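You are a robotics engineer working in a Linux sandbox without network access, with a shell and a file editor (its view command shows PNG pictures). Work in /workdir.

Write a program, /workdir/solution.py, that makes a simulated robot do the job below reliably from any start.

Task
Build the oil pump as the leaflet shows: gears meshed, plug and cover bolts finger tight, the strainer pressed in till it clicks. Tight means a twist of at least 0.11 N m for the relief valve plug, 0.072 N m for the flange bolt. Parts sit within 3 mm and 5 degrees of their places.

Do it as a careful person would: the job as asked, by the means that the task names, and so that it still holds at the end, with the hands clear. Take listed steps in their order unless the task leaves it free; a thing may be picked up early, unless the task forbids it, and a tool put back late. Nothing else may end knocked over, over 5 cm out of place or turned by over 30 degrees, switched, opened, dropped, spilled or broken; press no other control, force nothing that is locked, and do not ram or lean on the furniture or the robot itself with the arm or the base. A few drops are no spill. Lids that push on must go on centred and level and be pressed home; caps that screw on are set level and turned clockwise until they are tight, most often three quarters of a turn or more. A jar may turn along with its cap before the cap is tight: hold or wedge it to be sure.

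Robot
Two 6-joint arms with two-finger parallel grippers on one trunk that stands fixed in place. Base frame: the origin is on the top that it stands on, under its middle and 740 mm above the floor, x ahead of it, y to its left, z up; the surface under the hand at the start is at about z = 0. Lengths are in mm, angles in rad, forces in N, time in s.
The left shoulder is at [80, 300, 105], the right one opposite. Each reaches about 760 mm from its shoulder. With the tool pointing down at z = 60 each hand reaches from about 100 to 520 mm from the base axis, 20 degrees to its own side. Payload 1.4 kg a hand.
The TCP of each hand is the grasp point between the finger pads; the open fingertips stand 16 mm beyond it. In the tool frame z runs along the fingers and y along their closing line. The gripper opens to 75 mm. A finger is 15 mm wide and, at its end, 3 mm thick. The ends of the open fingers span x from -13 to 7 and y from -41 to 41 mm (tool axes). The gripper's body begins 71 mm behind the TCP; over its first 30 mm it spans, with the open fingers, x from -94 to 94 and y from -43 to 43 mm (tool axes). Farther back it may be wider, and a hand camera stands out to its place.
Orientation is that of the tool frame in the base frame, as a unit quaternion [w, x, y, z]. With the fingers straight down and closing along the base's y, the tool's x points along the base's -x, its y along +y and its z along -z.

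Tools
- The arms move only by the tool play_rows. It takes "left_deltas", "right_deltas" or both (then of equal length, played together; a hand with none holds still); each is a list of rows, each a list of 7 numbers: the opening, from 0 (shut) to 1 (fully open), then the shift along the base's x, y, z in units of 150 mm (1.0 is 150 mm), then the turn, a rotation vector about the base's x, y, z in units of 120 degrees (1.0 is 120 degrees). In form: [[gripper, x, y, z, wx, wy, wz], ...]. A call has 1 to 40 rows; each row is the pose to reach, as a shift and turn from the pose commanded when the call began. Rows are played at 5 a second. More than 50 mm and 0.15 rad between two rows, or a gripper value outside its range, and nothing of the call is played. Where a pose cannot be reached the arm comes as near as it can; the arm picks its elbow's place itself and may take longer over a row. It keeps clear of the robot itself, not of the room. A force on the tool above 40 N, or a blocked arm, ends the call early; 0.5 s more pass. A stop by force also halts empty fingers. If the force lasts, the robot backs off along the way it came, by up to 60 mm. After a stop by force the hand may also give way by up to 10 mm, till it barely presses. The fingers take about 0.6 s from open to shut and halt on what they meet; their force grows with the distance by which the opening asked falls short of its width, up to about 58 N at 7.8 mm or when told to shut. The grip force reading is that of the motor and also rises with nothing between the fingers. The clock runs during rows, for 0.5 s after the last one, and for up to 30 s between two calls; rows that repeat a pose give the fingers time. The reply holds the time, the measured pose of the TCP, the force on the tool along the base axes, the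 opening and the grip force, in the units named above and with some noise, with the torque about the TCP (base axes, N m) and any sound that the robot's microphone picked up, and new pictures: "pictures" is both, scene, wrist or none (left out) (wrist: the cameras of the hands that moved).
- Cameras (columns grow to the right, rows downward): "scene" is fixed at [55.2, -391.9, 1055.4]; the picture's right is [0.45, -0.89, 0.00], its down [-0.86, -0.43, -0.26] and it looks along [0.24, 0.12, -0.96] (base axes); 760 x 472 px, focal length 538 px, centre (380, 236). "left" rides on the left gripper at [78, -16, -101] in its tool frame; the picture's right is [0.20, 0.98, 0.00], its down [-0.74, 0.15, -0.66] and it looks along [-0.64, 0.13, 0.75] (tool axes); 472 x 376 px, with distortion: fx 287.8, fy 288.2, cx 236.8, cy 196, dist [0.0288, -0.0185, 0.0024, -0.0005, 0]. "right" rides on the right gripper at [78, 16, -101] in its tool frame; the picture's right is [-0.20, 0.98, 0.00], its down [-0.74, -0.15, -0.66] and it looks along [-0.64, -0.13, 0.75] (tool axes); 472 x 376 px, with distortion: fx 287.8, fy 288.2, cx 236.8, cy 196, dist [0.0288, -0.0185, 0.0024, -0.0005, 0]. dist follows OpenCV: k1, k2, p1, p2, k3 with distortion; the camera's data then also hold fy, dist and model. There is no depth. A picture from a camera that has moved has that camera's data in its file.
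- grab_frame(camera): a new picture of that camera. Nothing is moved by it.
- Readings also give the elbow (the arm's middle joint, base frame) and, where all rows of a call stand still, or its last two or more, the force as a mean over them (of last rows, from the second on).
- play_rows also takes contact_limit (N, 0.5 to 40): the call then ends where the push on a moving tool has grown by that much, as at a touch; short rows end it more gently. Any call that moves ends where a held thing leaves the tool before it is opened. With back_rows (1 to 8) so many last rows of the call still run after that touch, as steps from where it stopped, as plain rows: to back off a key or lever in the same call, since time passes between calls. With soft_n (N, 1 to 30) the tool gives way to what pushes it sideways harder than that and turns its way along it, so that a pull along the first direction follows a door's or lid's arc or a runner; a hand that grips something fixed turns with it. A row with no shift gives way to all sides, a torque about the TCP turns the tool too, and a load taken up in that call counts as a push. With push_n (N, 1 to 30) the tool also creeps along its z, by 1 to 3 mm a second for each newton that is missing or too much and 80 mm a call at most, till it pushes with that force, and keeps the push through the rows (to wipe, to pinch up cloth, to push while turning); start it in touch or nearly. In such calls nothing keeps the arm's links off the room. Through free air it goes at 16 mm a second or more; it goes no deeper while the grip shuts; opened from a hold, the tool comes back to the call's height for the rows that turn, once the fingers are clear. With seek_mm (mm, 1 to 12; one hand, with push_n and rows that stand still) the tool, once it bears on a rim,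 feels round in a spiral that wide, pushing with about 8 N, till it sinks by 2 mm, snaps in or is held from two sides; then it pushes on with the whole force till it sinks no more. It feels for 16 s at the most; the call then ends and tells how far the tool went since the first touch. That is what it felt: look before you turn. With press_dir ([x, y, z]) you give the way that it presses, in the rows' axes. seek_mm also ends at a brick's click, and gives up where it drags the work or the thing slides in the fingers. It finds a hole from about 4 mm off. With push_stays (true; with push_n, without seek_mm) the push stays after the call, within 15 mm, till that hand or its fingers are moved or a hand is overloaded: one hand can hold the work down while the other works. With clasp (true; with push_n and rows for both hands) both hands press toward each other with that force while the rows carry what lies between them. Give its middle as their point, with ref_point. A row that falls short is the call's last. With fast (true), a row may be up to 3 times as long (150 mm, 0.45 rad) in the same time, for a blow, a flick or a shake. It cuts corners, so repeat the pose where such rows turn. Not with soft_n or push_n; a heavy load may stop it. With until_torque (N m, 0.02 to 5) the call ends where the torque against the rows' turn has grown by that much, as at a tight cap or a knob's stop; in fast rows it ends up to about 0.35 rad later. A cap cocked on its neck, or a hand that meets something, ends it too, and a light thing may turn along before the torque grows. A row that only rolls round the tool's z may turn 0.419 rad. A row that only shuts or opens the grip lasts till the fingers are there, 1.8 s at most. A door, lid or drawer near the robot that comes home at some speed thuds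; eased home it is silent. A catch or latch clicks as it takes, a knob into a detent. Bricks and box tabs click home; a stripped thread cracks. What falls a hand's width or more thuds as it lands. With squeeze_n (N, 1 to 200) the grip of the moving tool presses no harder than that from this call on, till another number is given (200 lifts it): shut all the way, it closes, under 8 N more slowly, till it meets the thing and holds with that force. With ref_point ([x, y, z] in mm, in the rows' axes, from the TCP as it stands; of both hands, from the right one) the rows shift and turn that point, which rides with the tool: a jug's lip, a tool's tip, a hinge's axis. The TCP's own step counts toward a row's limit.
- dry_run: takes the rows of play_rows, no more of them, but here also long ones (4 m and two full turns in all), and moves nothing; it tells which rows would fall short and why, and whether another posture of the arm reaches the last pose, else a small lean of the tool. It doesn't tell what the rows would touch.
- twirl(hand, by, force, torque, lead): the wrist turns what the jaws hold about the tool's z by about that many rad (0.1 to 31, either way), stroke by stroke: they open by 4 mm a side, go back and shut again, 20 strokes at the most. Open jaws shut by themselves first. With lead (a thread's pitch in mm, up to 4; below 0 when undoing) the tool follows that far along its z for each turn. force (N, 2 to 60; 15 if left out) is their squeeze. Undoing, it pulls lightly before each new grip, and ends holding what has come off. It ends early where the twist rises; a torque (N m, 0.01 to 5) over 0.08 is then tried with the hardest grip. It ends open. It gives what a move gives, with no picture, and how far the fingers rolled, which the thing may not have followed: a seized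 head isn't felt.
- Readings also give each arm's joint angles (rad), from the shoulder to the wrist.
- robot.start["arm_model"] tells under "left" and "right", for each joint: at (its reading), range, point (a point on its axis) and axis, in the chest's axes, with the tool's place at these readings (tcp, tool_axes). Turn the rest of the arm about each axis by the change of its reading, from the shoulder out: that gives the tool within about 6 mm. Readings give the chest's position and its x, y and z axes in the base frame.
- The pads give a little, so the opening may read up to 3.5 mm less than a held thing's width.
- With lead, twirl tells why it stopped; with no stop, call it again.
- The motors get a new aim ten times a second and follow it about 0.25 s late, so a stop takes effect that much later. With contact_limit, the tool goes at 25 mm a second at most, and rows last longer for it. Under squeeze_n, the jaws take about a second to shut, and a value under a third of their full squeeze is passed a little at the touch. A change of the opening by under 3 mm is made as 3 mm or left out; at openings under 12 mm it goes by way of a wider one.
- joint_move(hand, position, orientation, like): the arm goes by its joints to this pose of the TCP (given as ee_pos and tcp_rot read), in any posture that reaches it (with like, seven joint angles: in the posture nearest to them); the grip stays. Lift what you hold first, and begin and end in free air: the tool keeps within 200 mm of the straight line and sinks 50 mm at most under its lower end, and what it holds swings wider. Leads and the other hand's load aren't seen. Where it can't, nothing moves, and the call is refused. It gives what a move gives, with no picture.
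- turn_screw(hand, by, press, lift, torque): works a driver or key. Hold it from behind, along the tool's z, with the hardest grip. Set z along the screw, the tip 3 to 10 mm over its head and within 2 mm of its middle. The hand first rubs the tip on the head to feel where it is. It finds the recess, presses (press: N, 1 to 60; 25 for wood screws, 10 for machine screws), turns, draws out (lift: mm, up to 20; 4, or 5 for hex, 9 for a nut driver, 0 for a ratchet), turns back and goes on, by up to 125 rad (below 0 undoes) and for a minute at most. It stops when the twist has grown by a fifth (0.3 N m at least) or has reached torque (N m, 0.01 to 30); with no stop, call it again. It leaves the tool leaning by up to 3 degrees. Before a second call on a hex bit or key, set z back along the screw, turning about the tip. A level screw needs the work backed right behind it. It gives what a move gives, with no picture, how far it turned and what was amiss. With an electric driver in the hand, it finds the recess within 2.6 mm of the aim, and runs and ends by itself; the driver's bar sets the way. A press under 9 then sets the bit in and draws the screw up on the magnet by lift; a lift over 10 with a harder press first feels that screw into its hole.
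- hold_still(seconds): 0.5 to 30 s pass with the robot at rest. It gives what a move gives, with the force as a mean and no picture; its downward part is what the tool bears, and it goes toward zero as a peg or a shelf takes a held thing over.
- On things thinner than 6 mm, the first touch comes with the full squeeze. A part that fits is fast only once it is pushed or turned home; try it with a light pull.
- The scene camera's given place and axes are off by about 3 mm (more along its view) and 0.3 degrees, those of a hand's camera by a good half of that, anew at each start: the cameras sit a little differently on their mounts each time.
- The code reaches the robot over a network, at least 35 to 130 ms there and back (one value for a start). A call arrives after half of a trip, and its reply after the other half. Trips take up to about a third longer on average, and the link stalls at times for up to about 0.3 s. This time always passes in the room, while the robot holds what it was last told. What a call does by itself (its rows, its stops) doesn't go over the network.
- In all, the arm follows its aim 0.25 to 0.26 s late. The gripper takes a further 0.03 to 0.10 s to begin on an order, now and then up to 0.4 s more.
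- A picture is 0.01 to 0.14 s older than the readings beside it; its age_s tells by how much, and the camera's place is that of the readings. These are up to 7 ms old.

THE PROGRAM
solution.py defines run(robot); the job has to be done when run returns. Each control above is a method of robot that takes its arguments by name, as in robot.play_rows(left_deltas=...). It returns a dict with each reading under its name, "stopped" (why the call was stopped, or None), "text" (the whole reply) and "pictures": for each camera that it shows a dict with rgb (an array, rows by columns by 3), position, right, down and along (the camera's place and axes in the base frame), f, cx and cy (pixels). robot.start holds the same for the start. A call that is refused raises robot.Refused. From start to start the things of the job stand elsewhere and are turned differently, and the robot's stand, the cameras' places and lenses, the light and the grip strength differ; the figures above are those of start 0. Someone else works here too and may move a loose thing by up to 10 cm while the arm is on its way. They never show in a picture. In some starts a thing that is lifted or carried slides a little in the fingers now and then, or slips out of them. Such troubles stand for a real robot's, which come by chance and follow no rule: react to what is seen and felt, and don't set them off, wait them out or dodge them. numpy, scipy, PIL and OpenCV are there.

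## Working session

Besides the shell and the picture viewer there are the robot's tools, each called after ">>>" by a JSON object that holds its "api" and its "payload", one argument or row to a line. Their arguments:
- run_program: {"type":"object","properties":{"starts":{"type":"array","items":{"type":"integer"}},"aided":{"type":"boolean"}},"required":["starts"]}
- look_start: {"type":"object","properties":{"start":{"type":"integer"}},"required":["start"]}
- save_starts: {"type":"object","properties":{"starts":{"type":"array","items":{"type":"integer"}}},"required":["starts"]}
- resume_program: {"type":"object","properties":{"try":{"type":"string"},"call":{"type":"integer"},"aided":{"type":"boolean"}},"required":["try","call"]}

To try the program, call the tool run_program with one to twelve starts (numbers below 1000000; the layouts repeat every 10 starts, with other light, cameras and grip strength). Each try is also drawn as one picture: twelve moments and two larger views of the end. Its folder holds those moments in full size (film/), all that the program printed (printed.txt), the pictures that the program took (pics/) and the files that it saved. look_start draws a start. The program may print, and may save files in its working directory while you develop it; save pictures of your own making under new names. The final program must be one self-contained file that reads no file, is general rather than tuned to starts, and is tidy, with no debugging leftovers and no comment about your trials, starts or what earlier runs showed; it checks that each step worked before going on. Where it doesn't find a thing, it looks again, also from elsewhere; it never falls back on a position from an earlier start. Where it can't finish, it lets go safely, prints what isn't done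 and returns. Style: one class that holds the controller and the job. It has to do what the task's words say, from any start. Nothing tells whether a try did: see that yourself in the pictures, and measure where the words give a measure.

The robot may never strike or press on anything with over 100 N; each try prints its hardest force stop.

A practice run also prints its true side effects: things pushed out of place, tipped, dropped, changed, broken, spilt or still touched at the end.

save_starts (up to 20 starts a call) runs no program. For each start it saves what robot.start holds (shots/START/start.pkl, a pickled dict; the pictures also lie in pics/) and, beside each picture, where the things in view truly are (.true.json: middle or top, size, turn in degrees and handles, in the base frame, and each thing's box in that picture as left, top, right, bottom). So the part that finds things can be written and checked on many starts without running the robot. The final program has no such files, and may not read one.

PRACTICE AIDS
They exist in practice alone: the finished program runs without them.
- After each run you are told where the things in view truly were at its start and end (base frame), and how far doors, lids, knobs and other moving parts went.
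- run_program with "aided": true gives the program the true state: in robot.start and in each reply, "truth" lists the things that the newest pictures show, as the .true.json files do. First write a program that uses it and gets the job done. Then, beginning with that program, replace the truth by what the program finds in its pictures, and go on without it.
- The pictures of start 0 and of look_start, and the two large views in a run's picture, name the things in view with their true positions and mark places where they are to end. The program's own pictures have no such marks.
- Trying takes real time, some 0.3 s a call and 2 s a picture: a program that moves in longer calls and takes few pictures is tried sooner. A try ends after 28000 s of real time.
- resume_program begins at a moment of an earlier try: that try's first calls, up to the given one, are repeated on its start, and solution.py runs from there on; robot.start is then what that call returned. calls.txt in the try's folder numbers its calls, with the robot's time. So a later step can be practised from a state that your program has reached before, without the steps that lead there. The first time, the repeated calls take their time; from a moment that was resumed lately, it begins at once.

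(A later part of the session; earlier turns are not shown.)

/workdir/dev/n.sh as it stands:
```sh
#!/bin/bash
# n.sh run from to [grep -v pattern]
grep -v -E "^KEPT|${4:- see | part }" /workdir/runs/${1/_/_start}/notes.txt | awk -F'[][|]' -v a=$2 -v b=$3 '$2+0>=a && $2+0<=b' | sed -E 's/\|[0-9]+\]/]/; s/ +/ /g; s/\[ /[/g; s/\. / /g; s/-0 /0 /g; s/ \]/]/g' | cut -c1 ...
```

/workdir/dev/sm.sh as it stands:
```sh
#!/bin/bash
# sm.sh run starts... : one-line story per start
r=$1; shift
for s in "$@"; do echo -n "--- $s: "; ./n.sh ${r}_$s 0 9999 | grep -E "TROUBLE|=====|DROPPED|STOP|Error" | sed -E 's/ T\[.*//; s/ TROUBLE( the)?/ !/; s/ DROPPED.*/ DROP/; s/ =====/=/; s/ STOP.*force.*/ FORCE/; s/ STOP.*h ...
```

>>> {"api": "run_program", "payload": {
  "starts": [12,14,18,24,54,56,60,62,57,59,61,63],
  "aided": true
}}

```text
start 12: the program ran to its end; ended at 1254 s after 345 calls; force stops 2, the hardest at 61 N; side effects: none; picture: runs/029_start12/film.png
truly, at the start (base frame, mm): idler spindle middle [203.0, -118.0, 30.0], turned -75.0 degrees; drive gear middle [189.0, -65.0, 33.0], turned -75.0 degrees; idler gear middle [276.0, 128.0, 13.0], turned -54.0 degrees; relief plunger middle [216.0, -166.0, 25.0], turned -75.0 degrees; relief spring middle [160.0, -181.0, 25.0], turned -75.0 degrees; pump cover middle [642.0, -222.0, 13.0], turned -42.0 degrees; dowel middle [133.0, -80.0, 24.0], turned -75.0 degrees; dowel middle [146.0, -128.0, 24.0], turned -75.0 degrees; relief valve plug middle [440.0, -353.0, 27.0], turned -29.0 degrees; oil strainer middle [513.0, -397.0, 44.0], turned -29.0 degrees; flange bolt middle [403.0, -399.0, 25.0], turned -29.0 degrees; flange bolt middle [438.0, -419.0, 25.0], turned -12.0 degrees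; flange bolt middle [473.0, -438.0, 25.0], turned 5.0 degrees; flange bolt middle [508.0, -457.0, 25.0], turned 22.0 degrees; bolt block middle [472.0, -399.0, 11.0], turned -29.0 degrees; pump leaflet middle [532.0, 93.0, 133.0], turned -47.0 degrees
truly, at the end (base frame, mm): 
END 1253.6

start 14: the program ran to its end; ended at 624 s after 118 calls; force stops 0; side effects: none; picture: runs/029_start14/film.png
truly, at the start (base frame, mm): idler spindle middle [199.0, -149.0, 30.0], turned -64.0 degrees; drive gear middle [175.0, -100.0, 33.0], turned -64.0 degrees; idler gear middle [404.0, 150.0, 13.0], turned -44.0 degrees; relief plunger middle [221.0, -194.0, 25.0], turned -64.0 degrees; relief spring middle [168.0, -219.0, 25.0], turned -64.0 degrees; pump cover middle [588.0, -193.0, 13.0], turned -51.0 degrees; dowel middle [123.0, -125.0, 24.0], turned -64.0 degrees; dowel middle [144.0, -170.0, 24.0], turned -64.0 degrees; relief valve plug middle [421.0, -359.0, 27.0], turned -27.0 degrees; oil strainer middle [495.0, -399.0, 44.0], turned -27.0 degrees; flange bolt middle [386.0, -406.0, 25.0], turned -27.0 degrees; flange bolt middle [422.0, -424.0, 25.0], turned -10.0 degrees; flange bolt middle [457.0, -442.0, 25.0], turned 7.0 degrees; flange bolt middle [493.0, -460.0, 25.0], turned 24.0 degrees; bolt block middle [454.0, -403.0, 11.0], turned -27.0 degrees; wide parts block middle [172.0, -157.0, 11.0], turned -64.0 degrees
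truly, at the end (base frame, mm): idler spindle middle [376.0, -163.0, 50.0], turned -7.0 degrees; drive gear middle [148.0, -121.0, 41.0], turned -43.0 degrees; idler gear middle [404.0, 150.0, 13.0], turned -44.0 degrees; relief plunger middle [221.0, -194.0, 25.0], turned -64.0 degrees; relief spring middle [168.0, -219.0, 25.0], turned -64.0 degrees; pump cover middle [588.0, -193.0, 13.0], turned -51.0 degrees; dowel middle [123.0, -125.0, 24.0], turned -64.0 degrees; dowel middle [145.0, -170.0, 24.0], turned -64.0 degrees; flange bolt middle [386.0, -406.0, 25.0], turned -27.0 degrees; flange bolt middle [422.0, -424.0, 25.0], turned -10.0 degrees; wide parts block middle [172.0, -157.0, 11.0], turned -64.0 degrees; bolt block middle [454.0, -403.0, 11.0], turned -27.0 degrees
END 624.0

start 18: the program ran to its end; ended at 1039 s after 318 calls; force stops 0; side effects: none; picture: runs/029_start18/film.png
truly, at the start (base frame, mm): idler spindle middle [187.0, 5.0, 30.0], turned -44.0 degrees; drive gear middle [147.0, 43.0, 33.0], turned -44.0 degrees; idler gear middle [317.0, -21.0, 13.0], turned -41.0 degrees; relief plunger middle [223.0, -30.0, 25.0], turned -44.0 degrees; relief spring middle [183.0, -72.0, 25.0], turned -44.0 degrees; pump cover middle [645.0, -192.0, 13.0], turned -45.0 degrees; dowel middle [107.0, 1.0, 24.0], turned -44.0 degrees; dowel middle [143.0, -34.0, 24.0], turned -44.0 degrees; relief valve plug middle [512.0, -361.0, 27.0], turned -31.0 degrees; oil strainer middle [583.0, -408.0, 44.0], turned -31.0 degrees; flange bolt middle [473.0, -406.0, 25.0], turned -31.0 degrees; flange bolt middle [507.0, -426.0, 25.0], turned -14.0 degrees; flange bolt middle [541.0, -447.0, 25.0], turned 3.0 degrees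; flange bolt middle [575.0, -468.0, 25.0], turned 20.0 degrees; pump leaflet middle [528.0, 118.0, 133.0], turned -42.0 degrees; bolt block middle [541.0, -409.0, 11.0], turned -31.0 degrees
truly, at the end (base frame, mm): relief spring middle [422.0, -210.0, 50.0], turned -97.0 degrees; pump cover middle [364.0, -152.0, 85.0], turned -46.0 degrees; dowel middle [373.0, -117.0, 70.0], turned -125.0 degrees; dowel middle [399.0, -143.0, 70.0], turned -60.0 degrees; relief valve plug middle [422.0, -210.0, 82.0], turned 50.0 degrees; oil strainer middle [583.0, -409.0, 44.0], turned -32.0 degrees; flange bolt middle [474.0, -406.0, 25.0], turned -32.0 degrees; flange bolt middle [508.0, -427.0, 25.0], turned -15.0 degrees; flange bolt middle [542.0, -448.0, 25.0], turned 2.0 degrees; flange bolt middle [576.0, -469.0, 25.0], turned 19.0 degrees; wide parts block middle [164.0, -10.0, 11.0], turned -44.0 degrees; pump leaflet middle [528.0, 118.0, 133.0], turned -42.0 degrees; bolt block middle [542.0, -409.0, 11.0], turned -32.0 degrees
END 1038.7

start 24: the program ran to its end; ended at 863 s after 267 calls; force stops 0; side effects: none; picture: runs/029_start24/film.png
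truly, at the start (base frame, mm): idler spindle middle [199.0, -149.0, 30.0], turned -64.0 degrees; drive gear middle [175.0, -100.0, 33.0], turned -64.0 degrees; idler gear middle [404.0, 150.0, 13.0], turned -44.0 degrees; relief plunger middle [221.0, -194.0, 25.0], turned -64.0 degrees; relief spring middle [168.0, -219.0, 25.0], turned -64.0 degrees; pump cover middle [588.0, -193.0, 13.0], turned -51.0 degrees; dowel middle [123.0, -125.0, 24.0], turned -64.0 degrees; dowel middle [144.0, -170.0, 24.0], turned -64.0 degrees; relief valve plug middle [421.0, -359.0, 27.0], turned -27.0 degrees; oil strainer middle [495.0, -399.0, 44.0], turned -27.0 degrees; flange bolt middle [386.0, -406.0, 25.0], turned -27.0 degrees; flange bolt middle [422.0, -424.0, 25.0], turned -10.0 degrees; flange bolt middle [457.0, -442.0, 25.0], turned 7.0 degrees; flange bolt middle [493.0, -460.0, 25.0], turned 24.0 degrees; bolt block middle [454.0, -403.0, 11.0], turned -27.0 degrees; wide parts block middle [172.0, -157.0, 11.0], turned -64.0 degrees
truly, at the end (base frame, mm): idler gear middle [375.0, -164.0, 59.0], turned -113.0 degrees; relief spring middle [423.0, -210.0, 50.0], turned -91.0 degrees; pump cover middle [364.0, -152.0, 85.0], turned -45.0 degrees; dowel middle [373.0, -118.0, 70.0], turned 34.0 degrees; dowel middle [399.0, -143.0, 70.0], turned -123.0 degrees; relief valve plug middle [422.0, -210.0, 82.0], turned -74.0 degrees; oil strainer middle [495.0, -399.0, 44.0], turned -27.0 degrees; flange bolt middle [386.0, -406.0, 25.0], turned -27.0 degrees; flange bolt middle [422.0, -424.0, 25.0], turned -10.0 degrees; flange bolt middle [457.0, -442.0, 25.0], turned 7.0 degrees; flange bolt middle [493.0, -460.0, 25.0], turned 24.0 degrees; wide parts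 block middle [172.0, -156.0, 11.0], turned -64.0 degrees; bolt block middle [454.0, -403.0, 11.0], turned -27.0 degrees; pump leaflet middle [623.0, 4.0, 133.0], turned -46.0 degrees
END 863.2

start 54: the program ran to its end; ended at 1162 s after 349 calls; force stops 0; side effects: none; picture: runs/029_start54/film.png
truly, at the start (base frame, mm): idler spindle middle [199.0, -149.0, 30.0], turned -64.0 degrees; drive gear middle [175.0, -100.0, 33.0], turned -64.0 degrees; idler gear middle [404.0, 150.0, 13.0], turned -44.0 degrees; relief plunger middle [221.0, -194.0, 25.0], turned -64.0 degrees; relief spring middle [168.0, -219.0, 25.0], turned -64.0 degrees; pump cover middle [588.0, -193.0, 13.0], turned -51.0 degrees; dowel middle [123.0, -125.0, 24.0], turned -64.0 degrees; dowel middle [144.0, -170.0, 24.0], turned -64.0 degrees; relief valve plug middle [421.0, -359.0, 27.0], turned -27.0 degrees; oil strainer middle [495.0, -399.0, 44.0], turned -27.0 degrees; flange bolt middle [386.0, -406.0, 25.0], turned -27.0 degrees; flange bolt middle [422.0, -424.0, 25.0], turned -10.0 degrees; flange bolt middle [457.0, -442.0, 25.0], turned 7.0 degrees; flange bolt middle [493.0, -460.0, 25.0], turned 24.0 degrees; bolt block middle [454.0, -403.0, 11.0], turned -27.0 degrees; wide parts block middle [172.0, -157.0, 11.0], turned -64.0 degrees
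truly, at the end (base frame, mm): idler gear middle [376.0, -163.0, 59.0], turned -22.0 degrees; relief spring middle [423.0, -209.0, 50.0], turned -90.0 degrees; pump cover middle [365.0, -152.0, 85.0], turned -45.0 degrees; dowel middle [373.0, -118.0, 70.0], turned 11.0 degrees; dowel middle [399.0, -143.0, 70.0], turned 56.0 degrees; relief valve plug middle [422.0, -210.0, 82.0], turned -15.0 degrees; oil strainer middle [495.0, -400.0, 44.0], turned -27.0 degrees; flange bolt middle [386.0, -406.0, 25.0], turned -27.0 degrees; flange bolt middle [422.0, -424.0, 25.0], turned -9.0 degrees; flange bolt middle [457.0, -442.0, 25.0], turned 7.0 degrees; flange bolt middle [493.0, -460.0, 25.0], turned 24.0 degrees; wide parts block middle [172.0, -157.0, 11.0], turned -64.0 degrees; bolt block middle [454.0, -404.0, 11.0], turned -26.0 degrees; pump leaflet middle [625.0, 5.0, 133.0], turned -47.0 degrees
END 1161.5

start 56: the program ran to its end; ended at 1189 s after 286 calls; force stops 9, the hardest at 41 N; side effects: pump body is still touched; picture: runs/029_start56/film.png
truly, at the start (base frame, mm): idler spindle middle [179.0, -110.0, 30.0], turned -40.0 degrees; drive gear middle [137.0, -74.0, 33.0], turned -40.0 degrees; idler gear middle [265.0, 89.0, 13.0], turned -16.0 degrees; relief plunger middle [217.0, -142.0, 25.0], turned -40.0 degrees; relief spring middle [180.0, -186.0, 25.0], turned -40.0 degrees; pump cover middle [589.0, -203.0, 13.0], turned -43.0 degrees; relief valve plug middle [448.0, -329.0, 27.0], turned -38.0 degrees; oil strainer middle [513.0, -385.0, 44.0], turned -38.0 degrees; flange bolt middle [404.0, -369.0, 25.0], turned -38.0 degrees; flange bolt middle [436.0, -393.0, 25.0], turned -21.0 degrees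; flange bolt middle [467.0, -418.0, 25.0], turned -4.0 degrees; flange bolt middle [498.0, -443.0, 25.0], turned 13.0 degrees; bolt block middle [472.0, -380.0, 11.0], turned -38.0 degrees; pump leaflet middle [547.0, 95.0, 133.0], turned -44.0 degrees; wide parts block middle [157.0, -128.0, 11.0], turned -40.0 degrees
truly, at the end (base frame, mm): drive gear middle [352.0, -141.0, 45.0], turned -50.0 degrees; idler gear middle [376.0, -164.0, 59.0], turned -62.0 degrees; pump cover middle [589.0, -203.0, 13.0], turned -43.0 degrees; dowel middle [336.0, -92.0, 13.0], turned 37.0 degrees; relief valve plug middle [422.0, -210.0, 82.0], turned -41.0 degrees; oil strainer middle [513.0, -385.0, 44.0], turned -39.0 degrees; flange bolt middle [404.0, -369.0, 25.0], turned -39.0 degrees; flange bolt middle [436.0, -393.0, 25.0], turned -22.0 degrees; bolt block middle [472.0, -380.0, 11.0], turned -39.0 degrees; pump leaflet middle [547.0, 95.0, 133.0], turned -44.0 degrees; wide parts block middle [157.0, -127.0, 11.0], turned -41.0 degrees
FAILED 286 RuntimeError('the hand met something')

start 60: the program ran to its end; ended at 806 s after 235 calls; force stops 0; side effects: none; picture: runs/029_start60/film.png
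truly, at the start (base frame, mm): drive gear middle [153.0, -50.0, 33.0], turned -53.0 degrees; idler gear middle [225.0, 8.0, 13.0], turned -65.0 degrees; relief plunger middle [216.0, -134.0, 25.0], turned -53.0 degrees; relief spring middle [170.0, -169.0, 25.0], turned -53.0 degrees; pump cover middle [601.0, -254.0, 13.0], turned -34.0 degrees; dowel middle [107.0, -85.0, 24.0], turned -53.0 degrees; dowel middle [137.0, -125.0, 24.0], turned -53.0 degrees; relief valve plug middle [411.0, -375.0, 27.0], turned -14.0 degrees; oil strainer middle [493.0, -398.0, 44.0], turned -14.0 degrees; flange bolt middle [387.0, -428.0, 25.0], turned -14.0 degrees; flange bolt middle [426.0, -438.0, 25.0], turned 3.0 degrees; flange bolt middle [465.0, -448.0, 25.0], turned 20.0 degrees; flange bolt middle [504.0, -457.0, 25.0], turned 37.0 degrees; bolt block middle [453.0, -411.0, 11.0], turned -14.0 degrees; pump leaflet middle [506.0, 79.0, 133.0], turned -48.0 degrees; wide parts block middle [161.0, -107.0, 11.0], turned -53.0 degrees
truly, at the end (base frame, mm): pump cover middle [365.0, -152.0, 85.0], turned -45.0 degrees; dowel middle [374.0, -117.0, 70.0], turned -124.0 degrees; dowel middle [399.0, -143.0, 70.0], turned -99.0 degrees; relief valve plug middle [422.0, -210.0, 82.0], turned -15.0 degrees; oil strainer middle [493.0, -398.0, 44.0], turned -14.0 degrees; flange bolt middle [387.0, -428.0, 25.0], turned -14.0 degrees; flange bolt middle [426.0, -438.0, 25.0], turned 3.0 degrees; flange bolt middle [465.0, -448.0, 25.0], turned 20.0 degrees; flange bolt middle [504.0, -457.0, 25.0], turned 37.0 degrees; wide parts block middle [161.0, -107.0, 11.0], turned -53.0 degrees; pump leaflet middle [506.0, 79.0, 133.0], turned -48.0 degrees; bolt block middle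 [453.0, -411.0, 11.0], turned -14.0 degrees
END 805.8

start 62: the program ran to its end; ended at 1089 s after 342 calls; force stops 0; side effects: none; picture: runs/029_start62/film.png
truly, at the start (base frame, mm): idler spindle middle [203.0, -118.0, 30.0], turned -75.0 degrees; drive gear middle [189.0, -65.0, 33.0], turned -75.0 degrees; idler gear middle [276.0, 128.0, 13.0], turned -54.0 degrees; relief plunger middle [216.0, -166.0, 25.0], turned -75.0 degrees; relief spring middle [160.0, -181.0, 25.0], turned -75.0 degrees; pump cover middle [642.0, -222.0, 13.0], turned -42.0 degrees; dowel middle [133.0, -80.0, 24.0], turned -75.0 degrees; dowel middle [146.0, -128.0, 24.0], turned -75.0 degrees; relief valve plug middle [440.0, -353.0, 27.0], turned -29.0 degrees; oil strainer middle [513.0, -397.0, 44.0], turned -29.0 degrees; flange bolt middle [403.0, -399.0, 25.0], turned -29.0 degrees; flange bolt middle [438.0, -419.0, 25.0], turned -12.0 degrees; flange bolt middle [473.0, -438.0, 25.0], turned 5.0 degrees; flange bolt middle [508.0, -457.0, 25.0], turned 22.0 degrees; bolt block middle [472.0, -399.0, 11.0], turned -29.0 degrees; pump leaflet middle [532.0, 93.0, 133.0], turned -47.0 degrees
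truly, at the end (base frame, mm): idler gear middle [375.0, -163.0, 59.0], turned -29.0 degrees; relief spring middle [421.0, -210.0, 50.0], turned -88.0 degrees; pump cover middle [363.0, -152.0, 85.0], turned -45.0 degrees; dowel middle [373.0, -118.0, 70.0], turned 34.0 degrees; dowel middle [399.0, -143.0, 70.0], turned 99.0 degrees; relief valve plug middle [422.0, -210.0, 82.0], turned -15.0 degrees; oil strainer middle [513.0, -397.0, 44.0], turned -29.0 degrees; flange bolt middle [403.0, -399.0, 25.0], turned -29.0 degrees; flange bolt middle [438.0, -419.0, 25.0], turned -12.0 degrees; flange bolt middle [474.0, -438.0, 25.0], turned 5.0 degrees; flange bolt middle [509.0, -457.0, 25.0], turned 22.0 degrees; wide parts block middle [176.0, -119.0, 11.0], turned -75.0 degrees; bolt block middle [472.0, -399.0, 11.0], turned -29.0 degrees; pump leaflet middle [532.0, 93.0, 133.0], turned -47.0 degrees
END 1089.1

start 57: the simulator could not run this start; take another

start 59: the program ran to its end; ended at 1058 s after 278 calls; force stops 0; side effects: none; picture: runs/029_start59/film.png
truly, at the start (base frame, mm): idler spindle middle [188.0, -116.0, 30.0], turned -77.0 degrees; drive gear middle [176.0, -62.0, 33.0], turned -77.0 degrees; idler gear middle [191.0, 45.0, 13.0], turned -35.0 degrees; relief plunger middle [200.0, -164.0, 25.0], turned -77.0 degrees; relief spring middle [143.0, -177.0, 25.0], turned -77.0 degrees; pump cover middle [549.0, -169.0, 13.0], turned -46.0 degrees; dowel middle [119.0, -75.0, 24.0], turned -77.0 degrees; dowel middle [131.0, -124.0, 24.0], turned -77.0 degrees; relief valve plug middle [568.0, -336.0, 27.0], turned -42.0 degrees; oil strainer middle [629.0, -395.0, 44.0], turned -42.0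 degrees; flange bolt middle [522.0, -372.0, 25.0], turned -42.0 degrees; flange bolt middle [552.0, -399.0, 25.0], turned -25.0 degrees; flange bolt middle [581.0, -426.0, 25.0], turned -8.0 degrees; flange bolt middle [611.0, -453.0, 25.0], turned 9.0 degrees; pump leaflet middle [553.0, 93.0, 133.0], turned -46.0 degrees; wide parts block middle [160.0, -117.0, 11.0], turned -77.0 degrees
truly, at the end (base frame, mm): idler spindle middle [188.0, -115.0, 30.0], turned -77.0 degrees; drive gear middle [176.0, -62.0, 33.0], turned -77.0 degrees; idler gear middle [191.0, 45.0, 13.0], turned -35.0 degrees; relief plunger middle [199.0, -164.0, 25.0], turned -77.0 degrees; relief spring middle [143.0, -177.0, 25.0], turned -77.0 degrees; pump cover middle [364.0, -152.0, 85.0], turned -45.0 degrees; dowel middle [399.0, -143.0, 70.0], turned -146.0 degrees; oil strainer middle [352.0, -164.0, 119.0], turned 48.0 degrees; flange bolt middle [412.0, -161.0, 84.0], turned 67.0 degrees; flange bolt middle [316.0, -144.0, 84.0], turned 18.0 degrees; flange bolt middle [373.0, -200.0, 84.0], turned 90.0 degrees; flange bolt middle [356.0, -104.0, 84.0], turned 2.0 degrees; wide parts block middle [160.0, -117.0, 11.0], turned -77.0 degrees; pump leaflet middle [553.0, 93.0, 133.0], turned -46.0 degrees; bolt block middle [591.0, -388.0, 11.0], turned -41.0 degrees
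END 1058.0

start 61: the program ran to its end; ended at 1220 s after 325 calls; force stops 0; side effects: none; picture: runs/029_start61/film.png
truly, at the start (base frame, mm): idler spindle middle [192.0, -140.0, 30.0], turned -70.0 degrees; drive gear middle [173.0, -88.0, 33.0], turned -70.0 degrees; idler gear middle [254.0, 32.0, 13.0], turned -20.0 degrees; relief plunger middle [209.0, -187.0, 25.0], turned -70.0 degrees; relief spring middle [155.0, -207.0, 25.0], turned -70.0 degrees; pump cover middle [553.0, -171.0, 13.0], turned -40.0 degrees; dowel middle [118.0, -108.0, 24.0], turned -70.0 degrees; dowel middle [136.0, -155.0, 24.0], turned -70.0 degrees; relief valve plug middle [515.0, -346.0, 27.0], turned -39.0 degrees; oil strainer middle [579.0, -402.0, 44.0], turned -39.0 degrees; flange bolt middle [471.0, -385.0, 25.0], turned -39.0 degrees; flange bolt middle [502.0, -410.0, 25.0], turned -22.0 degrees; flange bolt middle [533.0, -435.0, 25.0], turned -5.0 degrees; flange bolt middle [564.0, -460.0, 25.0], turned 12.0 degrees; pump leaflet middle [600.0, 26.0, 133.0], turned -42.0 degrees; wide parts block middle [164.0, -145.0, 11.0], turned -70.0 degrees
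truly, at the end (base frame, mm): idler spindle middle [192.0, -140.0, 30.0], turned -70.0 degrees; drive gear middle [173.0, -88.0, 33.0], turned -70.0 degrees; idler gear middle [254.0, 32.0, 13.0], turned -20.0 degrees; relief plunger middle [209.0, -187.0, 25.0], turned -70.0 degrees; relief spring middle [155.0, -207.0, 25.0], turned -70.0 degrees; pump cover middle [365.0, -152.0, 85.0], turned -45.0 degrees; dowel middle [399.0, -143.0, 70.0], turned -135.0 degrees; relief valve plug middle [519.0, -347.0, 27.0], turned -39.0 degrees; oil strainer middle [353.0, -164.0, 119.0], turned 62.0 degrees; flange bolt middle [412.0, -161.0, 84.0], turned 47.0 degrees; flange bolt middle [316.0, -144.0, 84.0], turned 5.0 degrees; flange bolt middle [373.0, -200.0, 84.0], turned 30.0 degrees; wide parts block middle [164.0, -145.0, 11.0], turned -70.0 degrees; pump leaflet middle [600.0, 26.0, 133.0], turned -42.0 degrees; bolt block middle [543.0, -398.0, 11.0], turned -39.0 degrees
END 1219.8

start 63: the program ran to its end; ended at 1063 s after 276 calls; force stops 0; side effects: none; picture: runs/029_start63/film.png
truly, at the start (base frame, mm): idler spindle middle [186.0, -115.0, 30.0], turned -61.0 degrees; drive gear middle [160.0, -66.0, 33.0], turned -61.0 degrees; idler gear middle [308.0, 31.0, 13.0], turned -21.0 degrees; relief plunger middle [211.0, -158.0, 25.0], turned -61.0 degrees; relief spring middle [160.0, -186.0, 25.0], turned -61.0 degrees; pump cover middle [562.0, -174.0, 13.0], turned -56.0 degrees; dowel middle [109.0, -95.0, 24.0], turned -61.0 degrees; dowel middle [133.0, -138.0, 24.0], turned -61.0 degrees; relief valve plug middle [550.0, -327.0, 27.0], turned -40.0 degrees; oil strainer middle [614.0, -383.0, 44.0],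 turned -40.0 degrees; flange bolt middle [506.0, -365.0, 25.0], turned -40.0 degrees; flange bolt middle [537.0, -391.0, 25.0], turned -23.0 degrees; flange bolt middle [567.0, -416.0, 25.0], turned -6.0 degrees; flange bolt middle [598.0, -442.0, 25.0], turned 11.0 degrees; pump leaflet middle [560.0, 78.0, 133.0], turned -44.0 degrees; wide parts block middle [160.0, -124.0, 11.0], turned -61.0 degrees
truly, at the end (base frame, mm): idler spindle middle [186.0, -115.0, 30.0], turned -61.0 degrees; drive gear middle [160.0, -66.0, 33.0], turned -61.0 degrees; idler gear middle [308.0, 31.0, 13.0], turned -21.0 degrees; relief plunger middle [211.0, -158.0, 25.0], turned -61.0 degrees; relief spring middle [160.0, -186.0, 25.0], turned -61.0 degrees; pump cover middle [364.0, -152.0, 85.0], turned -44.0 degrees; dowel middle [399.0, -143.0, 70.0], turned -56.0 degrees; relief valve plug middle [552.0, -327.0, 31.0], turned -62.0 degrees; oil strainer middle [353.0, -164.0, 119.0], turned -26.0 degrees; flange bolt middle [412.0, -161.0, 84.0], turned -4.0 degrees; flange bolt middle [316.0, -144.0, 84.0], turned 9.0 degrees; flange bolt middle [373.0, -200.0, 84.0], turned 31.0 degrees; flange bolt middle [356.0, -104.0, 84.0], turned 120.0 degrees; wide parts block middle [160.0, -124.0, 11.0], turned -61.0 degrees; pump leaflet middle [561.0, 79.0, 133.0], turned -44.0 degrees; bolt block middle [575.0, -379.0, 11.0], turned -39.0 degrees
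END 1062.6
```

```bash
cd /workdir/dev; ls; ./sm.sh 029 12 14 56 63
```

```text
004_start0.pkl
004_start20.pkl
ba0.pkl
ba0.py
ba1.py
ba2.py
base.py
bl.py
build.sh
c1.py
c10.py
c11.py
c12.py
c13.py
c14.py
c15.py
c16.py
c2.py
c3.py
c4.py
c5.py
c6.py
c7.py
c8.py
c9.py
cal.pkl
cv.py
devlog.py
e1.py
e2.py
e3.py
e4.py
ed.py
em0.py
em1.py
fing0.py
fing1.py
fit2.py
fits.pkl
fitshape.py
fl.py
hv.py
kin.py
lib.py
m0_head.py
m1_shapes.py
m2_vision.py
m3_arm.py
m4_job.py
m5_run.py
m6_screw.py
m7_all.py
mos.py
n.sh
old
ov.py
plot.py
pm.py
pv.py
seestat.py
sm.sh
st.py
stats.py
t1.py
t10.py
t11.py
t12.py
t13.py
t14.py
t15.py
t16.py
t17.py
t18.py
t19.py
t2.py
t20.py
t21.py
t22.py
t23.py
t24.py
t25.py
t26.py
t27.py
t28.py
t29.py
t3.py
t30.py
t31.py
t32.py
t33.py
t34.py
t35.py
t36.py
t37.py
t38.py
t4.py
t5.py
t6.py
t7.py
t8.py
t9.py
tools.py
tr.py
x1.py
x10.py
x11.py
x12.py
x13.py
x14.py
x15.py
x16.py
x17.py
x18.py
x19.py
x2.py
x3.py
x4.py
x5.py
x6.py
x7.py
x8.py
x9.py
xh.py
--- 12: ; 16= spindle; 27 DROP; 30= drive gear; 41 DROP; 44= idler gear; 53 DROP; 56= plunger; 67 DROP; 120= spring; 131 DROP; 135= plug; 144 DROP; 153 ! hand rests on something; 164 FORCE; 164 ! hand met something; 173 ! hand rests on something(+3); 200 ! GAVE UP the hand rests on something; 202= dowel; 211 DROP; 219 FORCE; 219 ! hand met something(+1); 284= dowel; 294 DROP; 330= cover; 342 DROP
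--- 14: ; 16= spindle; 26 DROP; 47= drive gear; 55 DROP; 66 ! hand met something(+5); 116 ! GAVE UP the hand met something
--- 56: ; 16= spindle; 27 DROP; 30= drive gear; 40 DROP; 43= idler gear; 54 DROP; 57= plunger; 68 DROP; 89= spring; 97 DROP; 119= plug; 128 DROP; 153= dowel; 163 DROP; 190 FORCE; 190 ! hand met something; 220 ! dowel is out of reach; 278 FORCE(+1); 280 ! hand met something; 281 FORCE(+1); 282 ! hand met something; 283 FORCE(+1); 284 ! hand met something; 284 ! GAVE UP the hand met something None; 285 FORCE(+1);  raise RuntimeError(trouble); RuntimeError: the hand met something;  s.kind = step[0; k = sum(p['on'] == 'pump' fo;  raise RuntimeError(trouble); RuntimeError: the hand met something;  s.note('TROUBLE','GAVE UP',e,s.true()); s.rob;  raise RuntimeError(trouble); RuntimeError: the hand met something
--- 63: ; 16= dowel(+1); 42= cover; 56= bolt; 68 DROP; 71= bolt; 84 DROP; 87= bolt; 97 DROP; 137= bolt; 151 DROP; 212= strainer; 225 DROP
```

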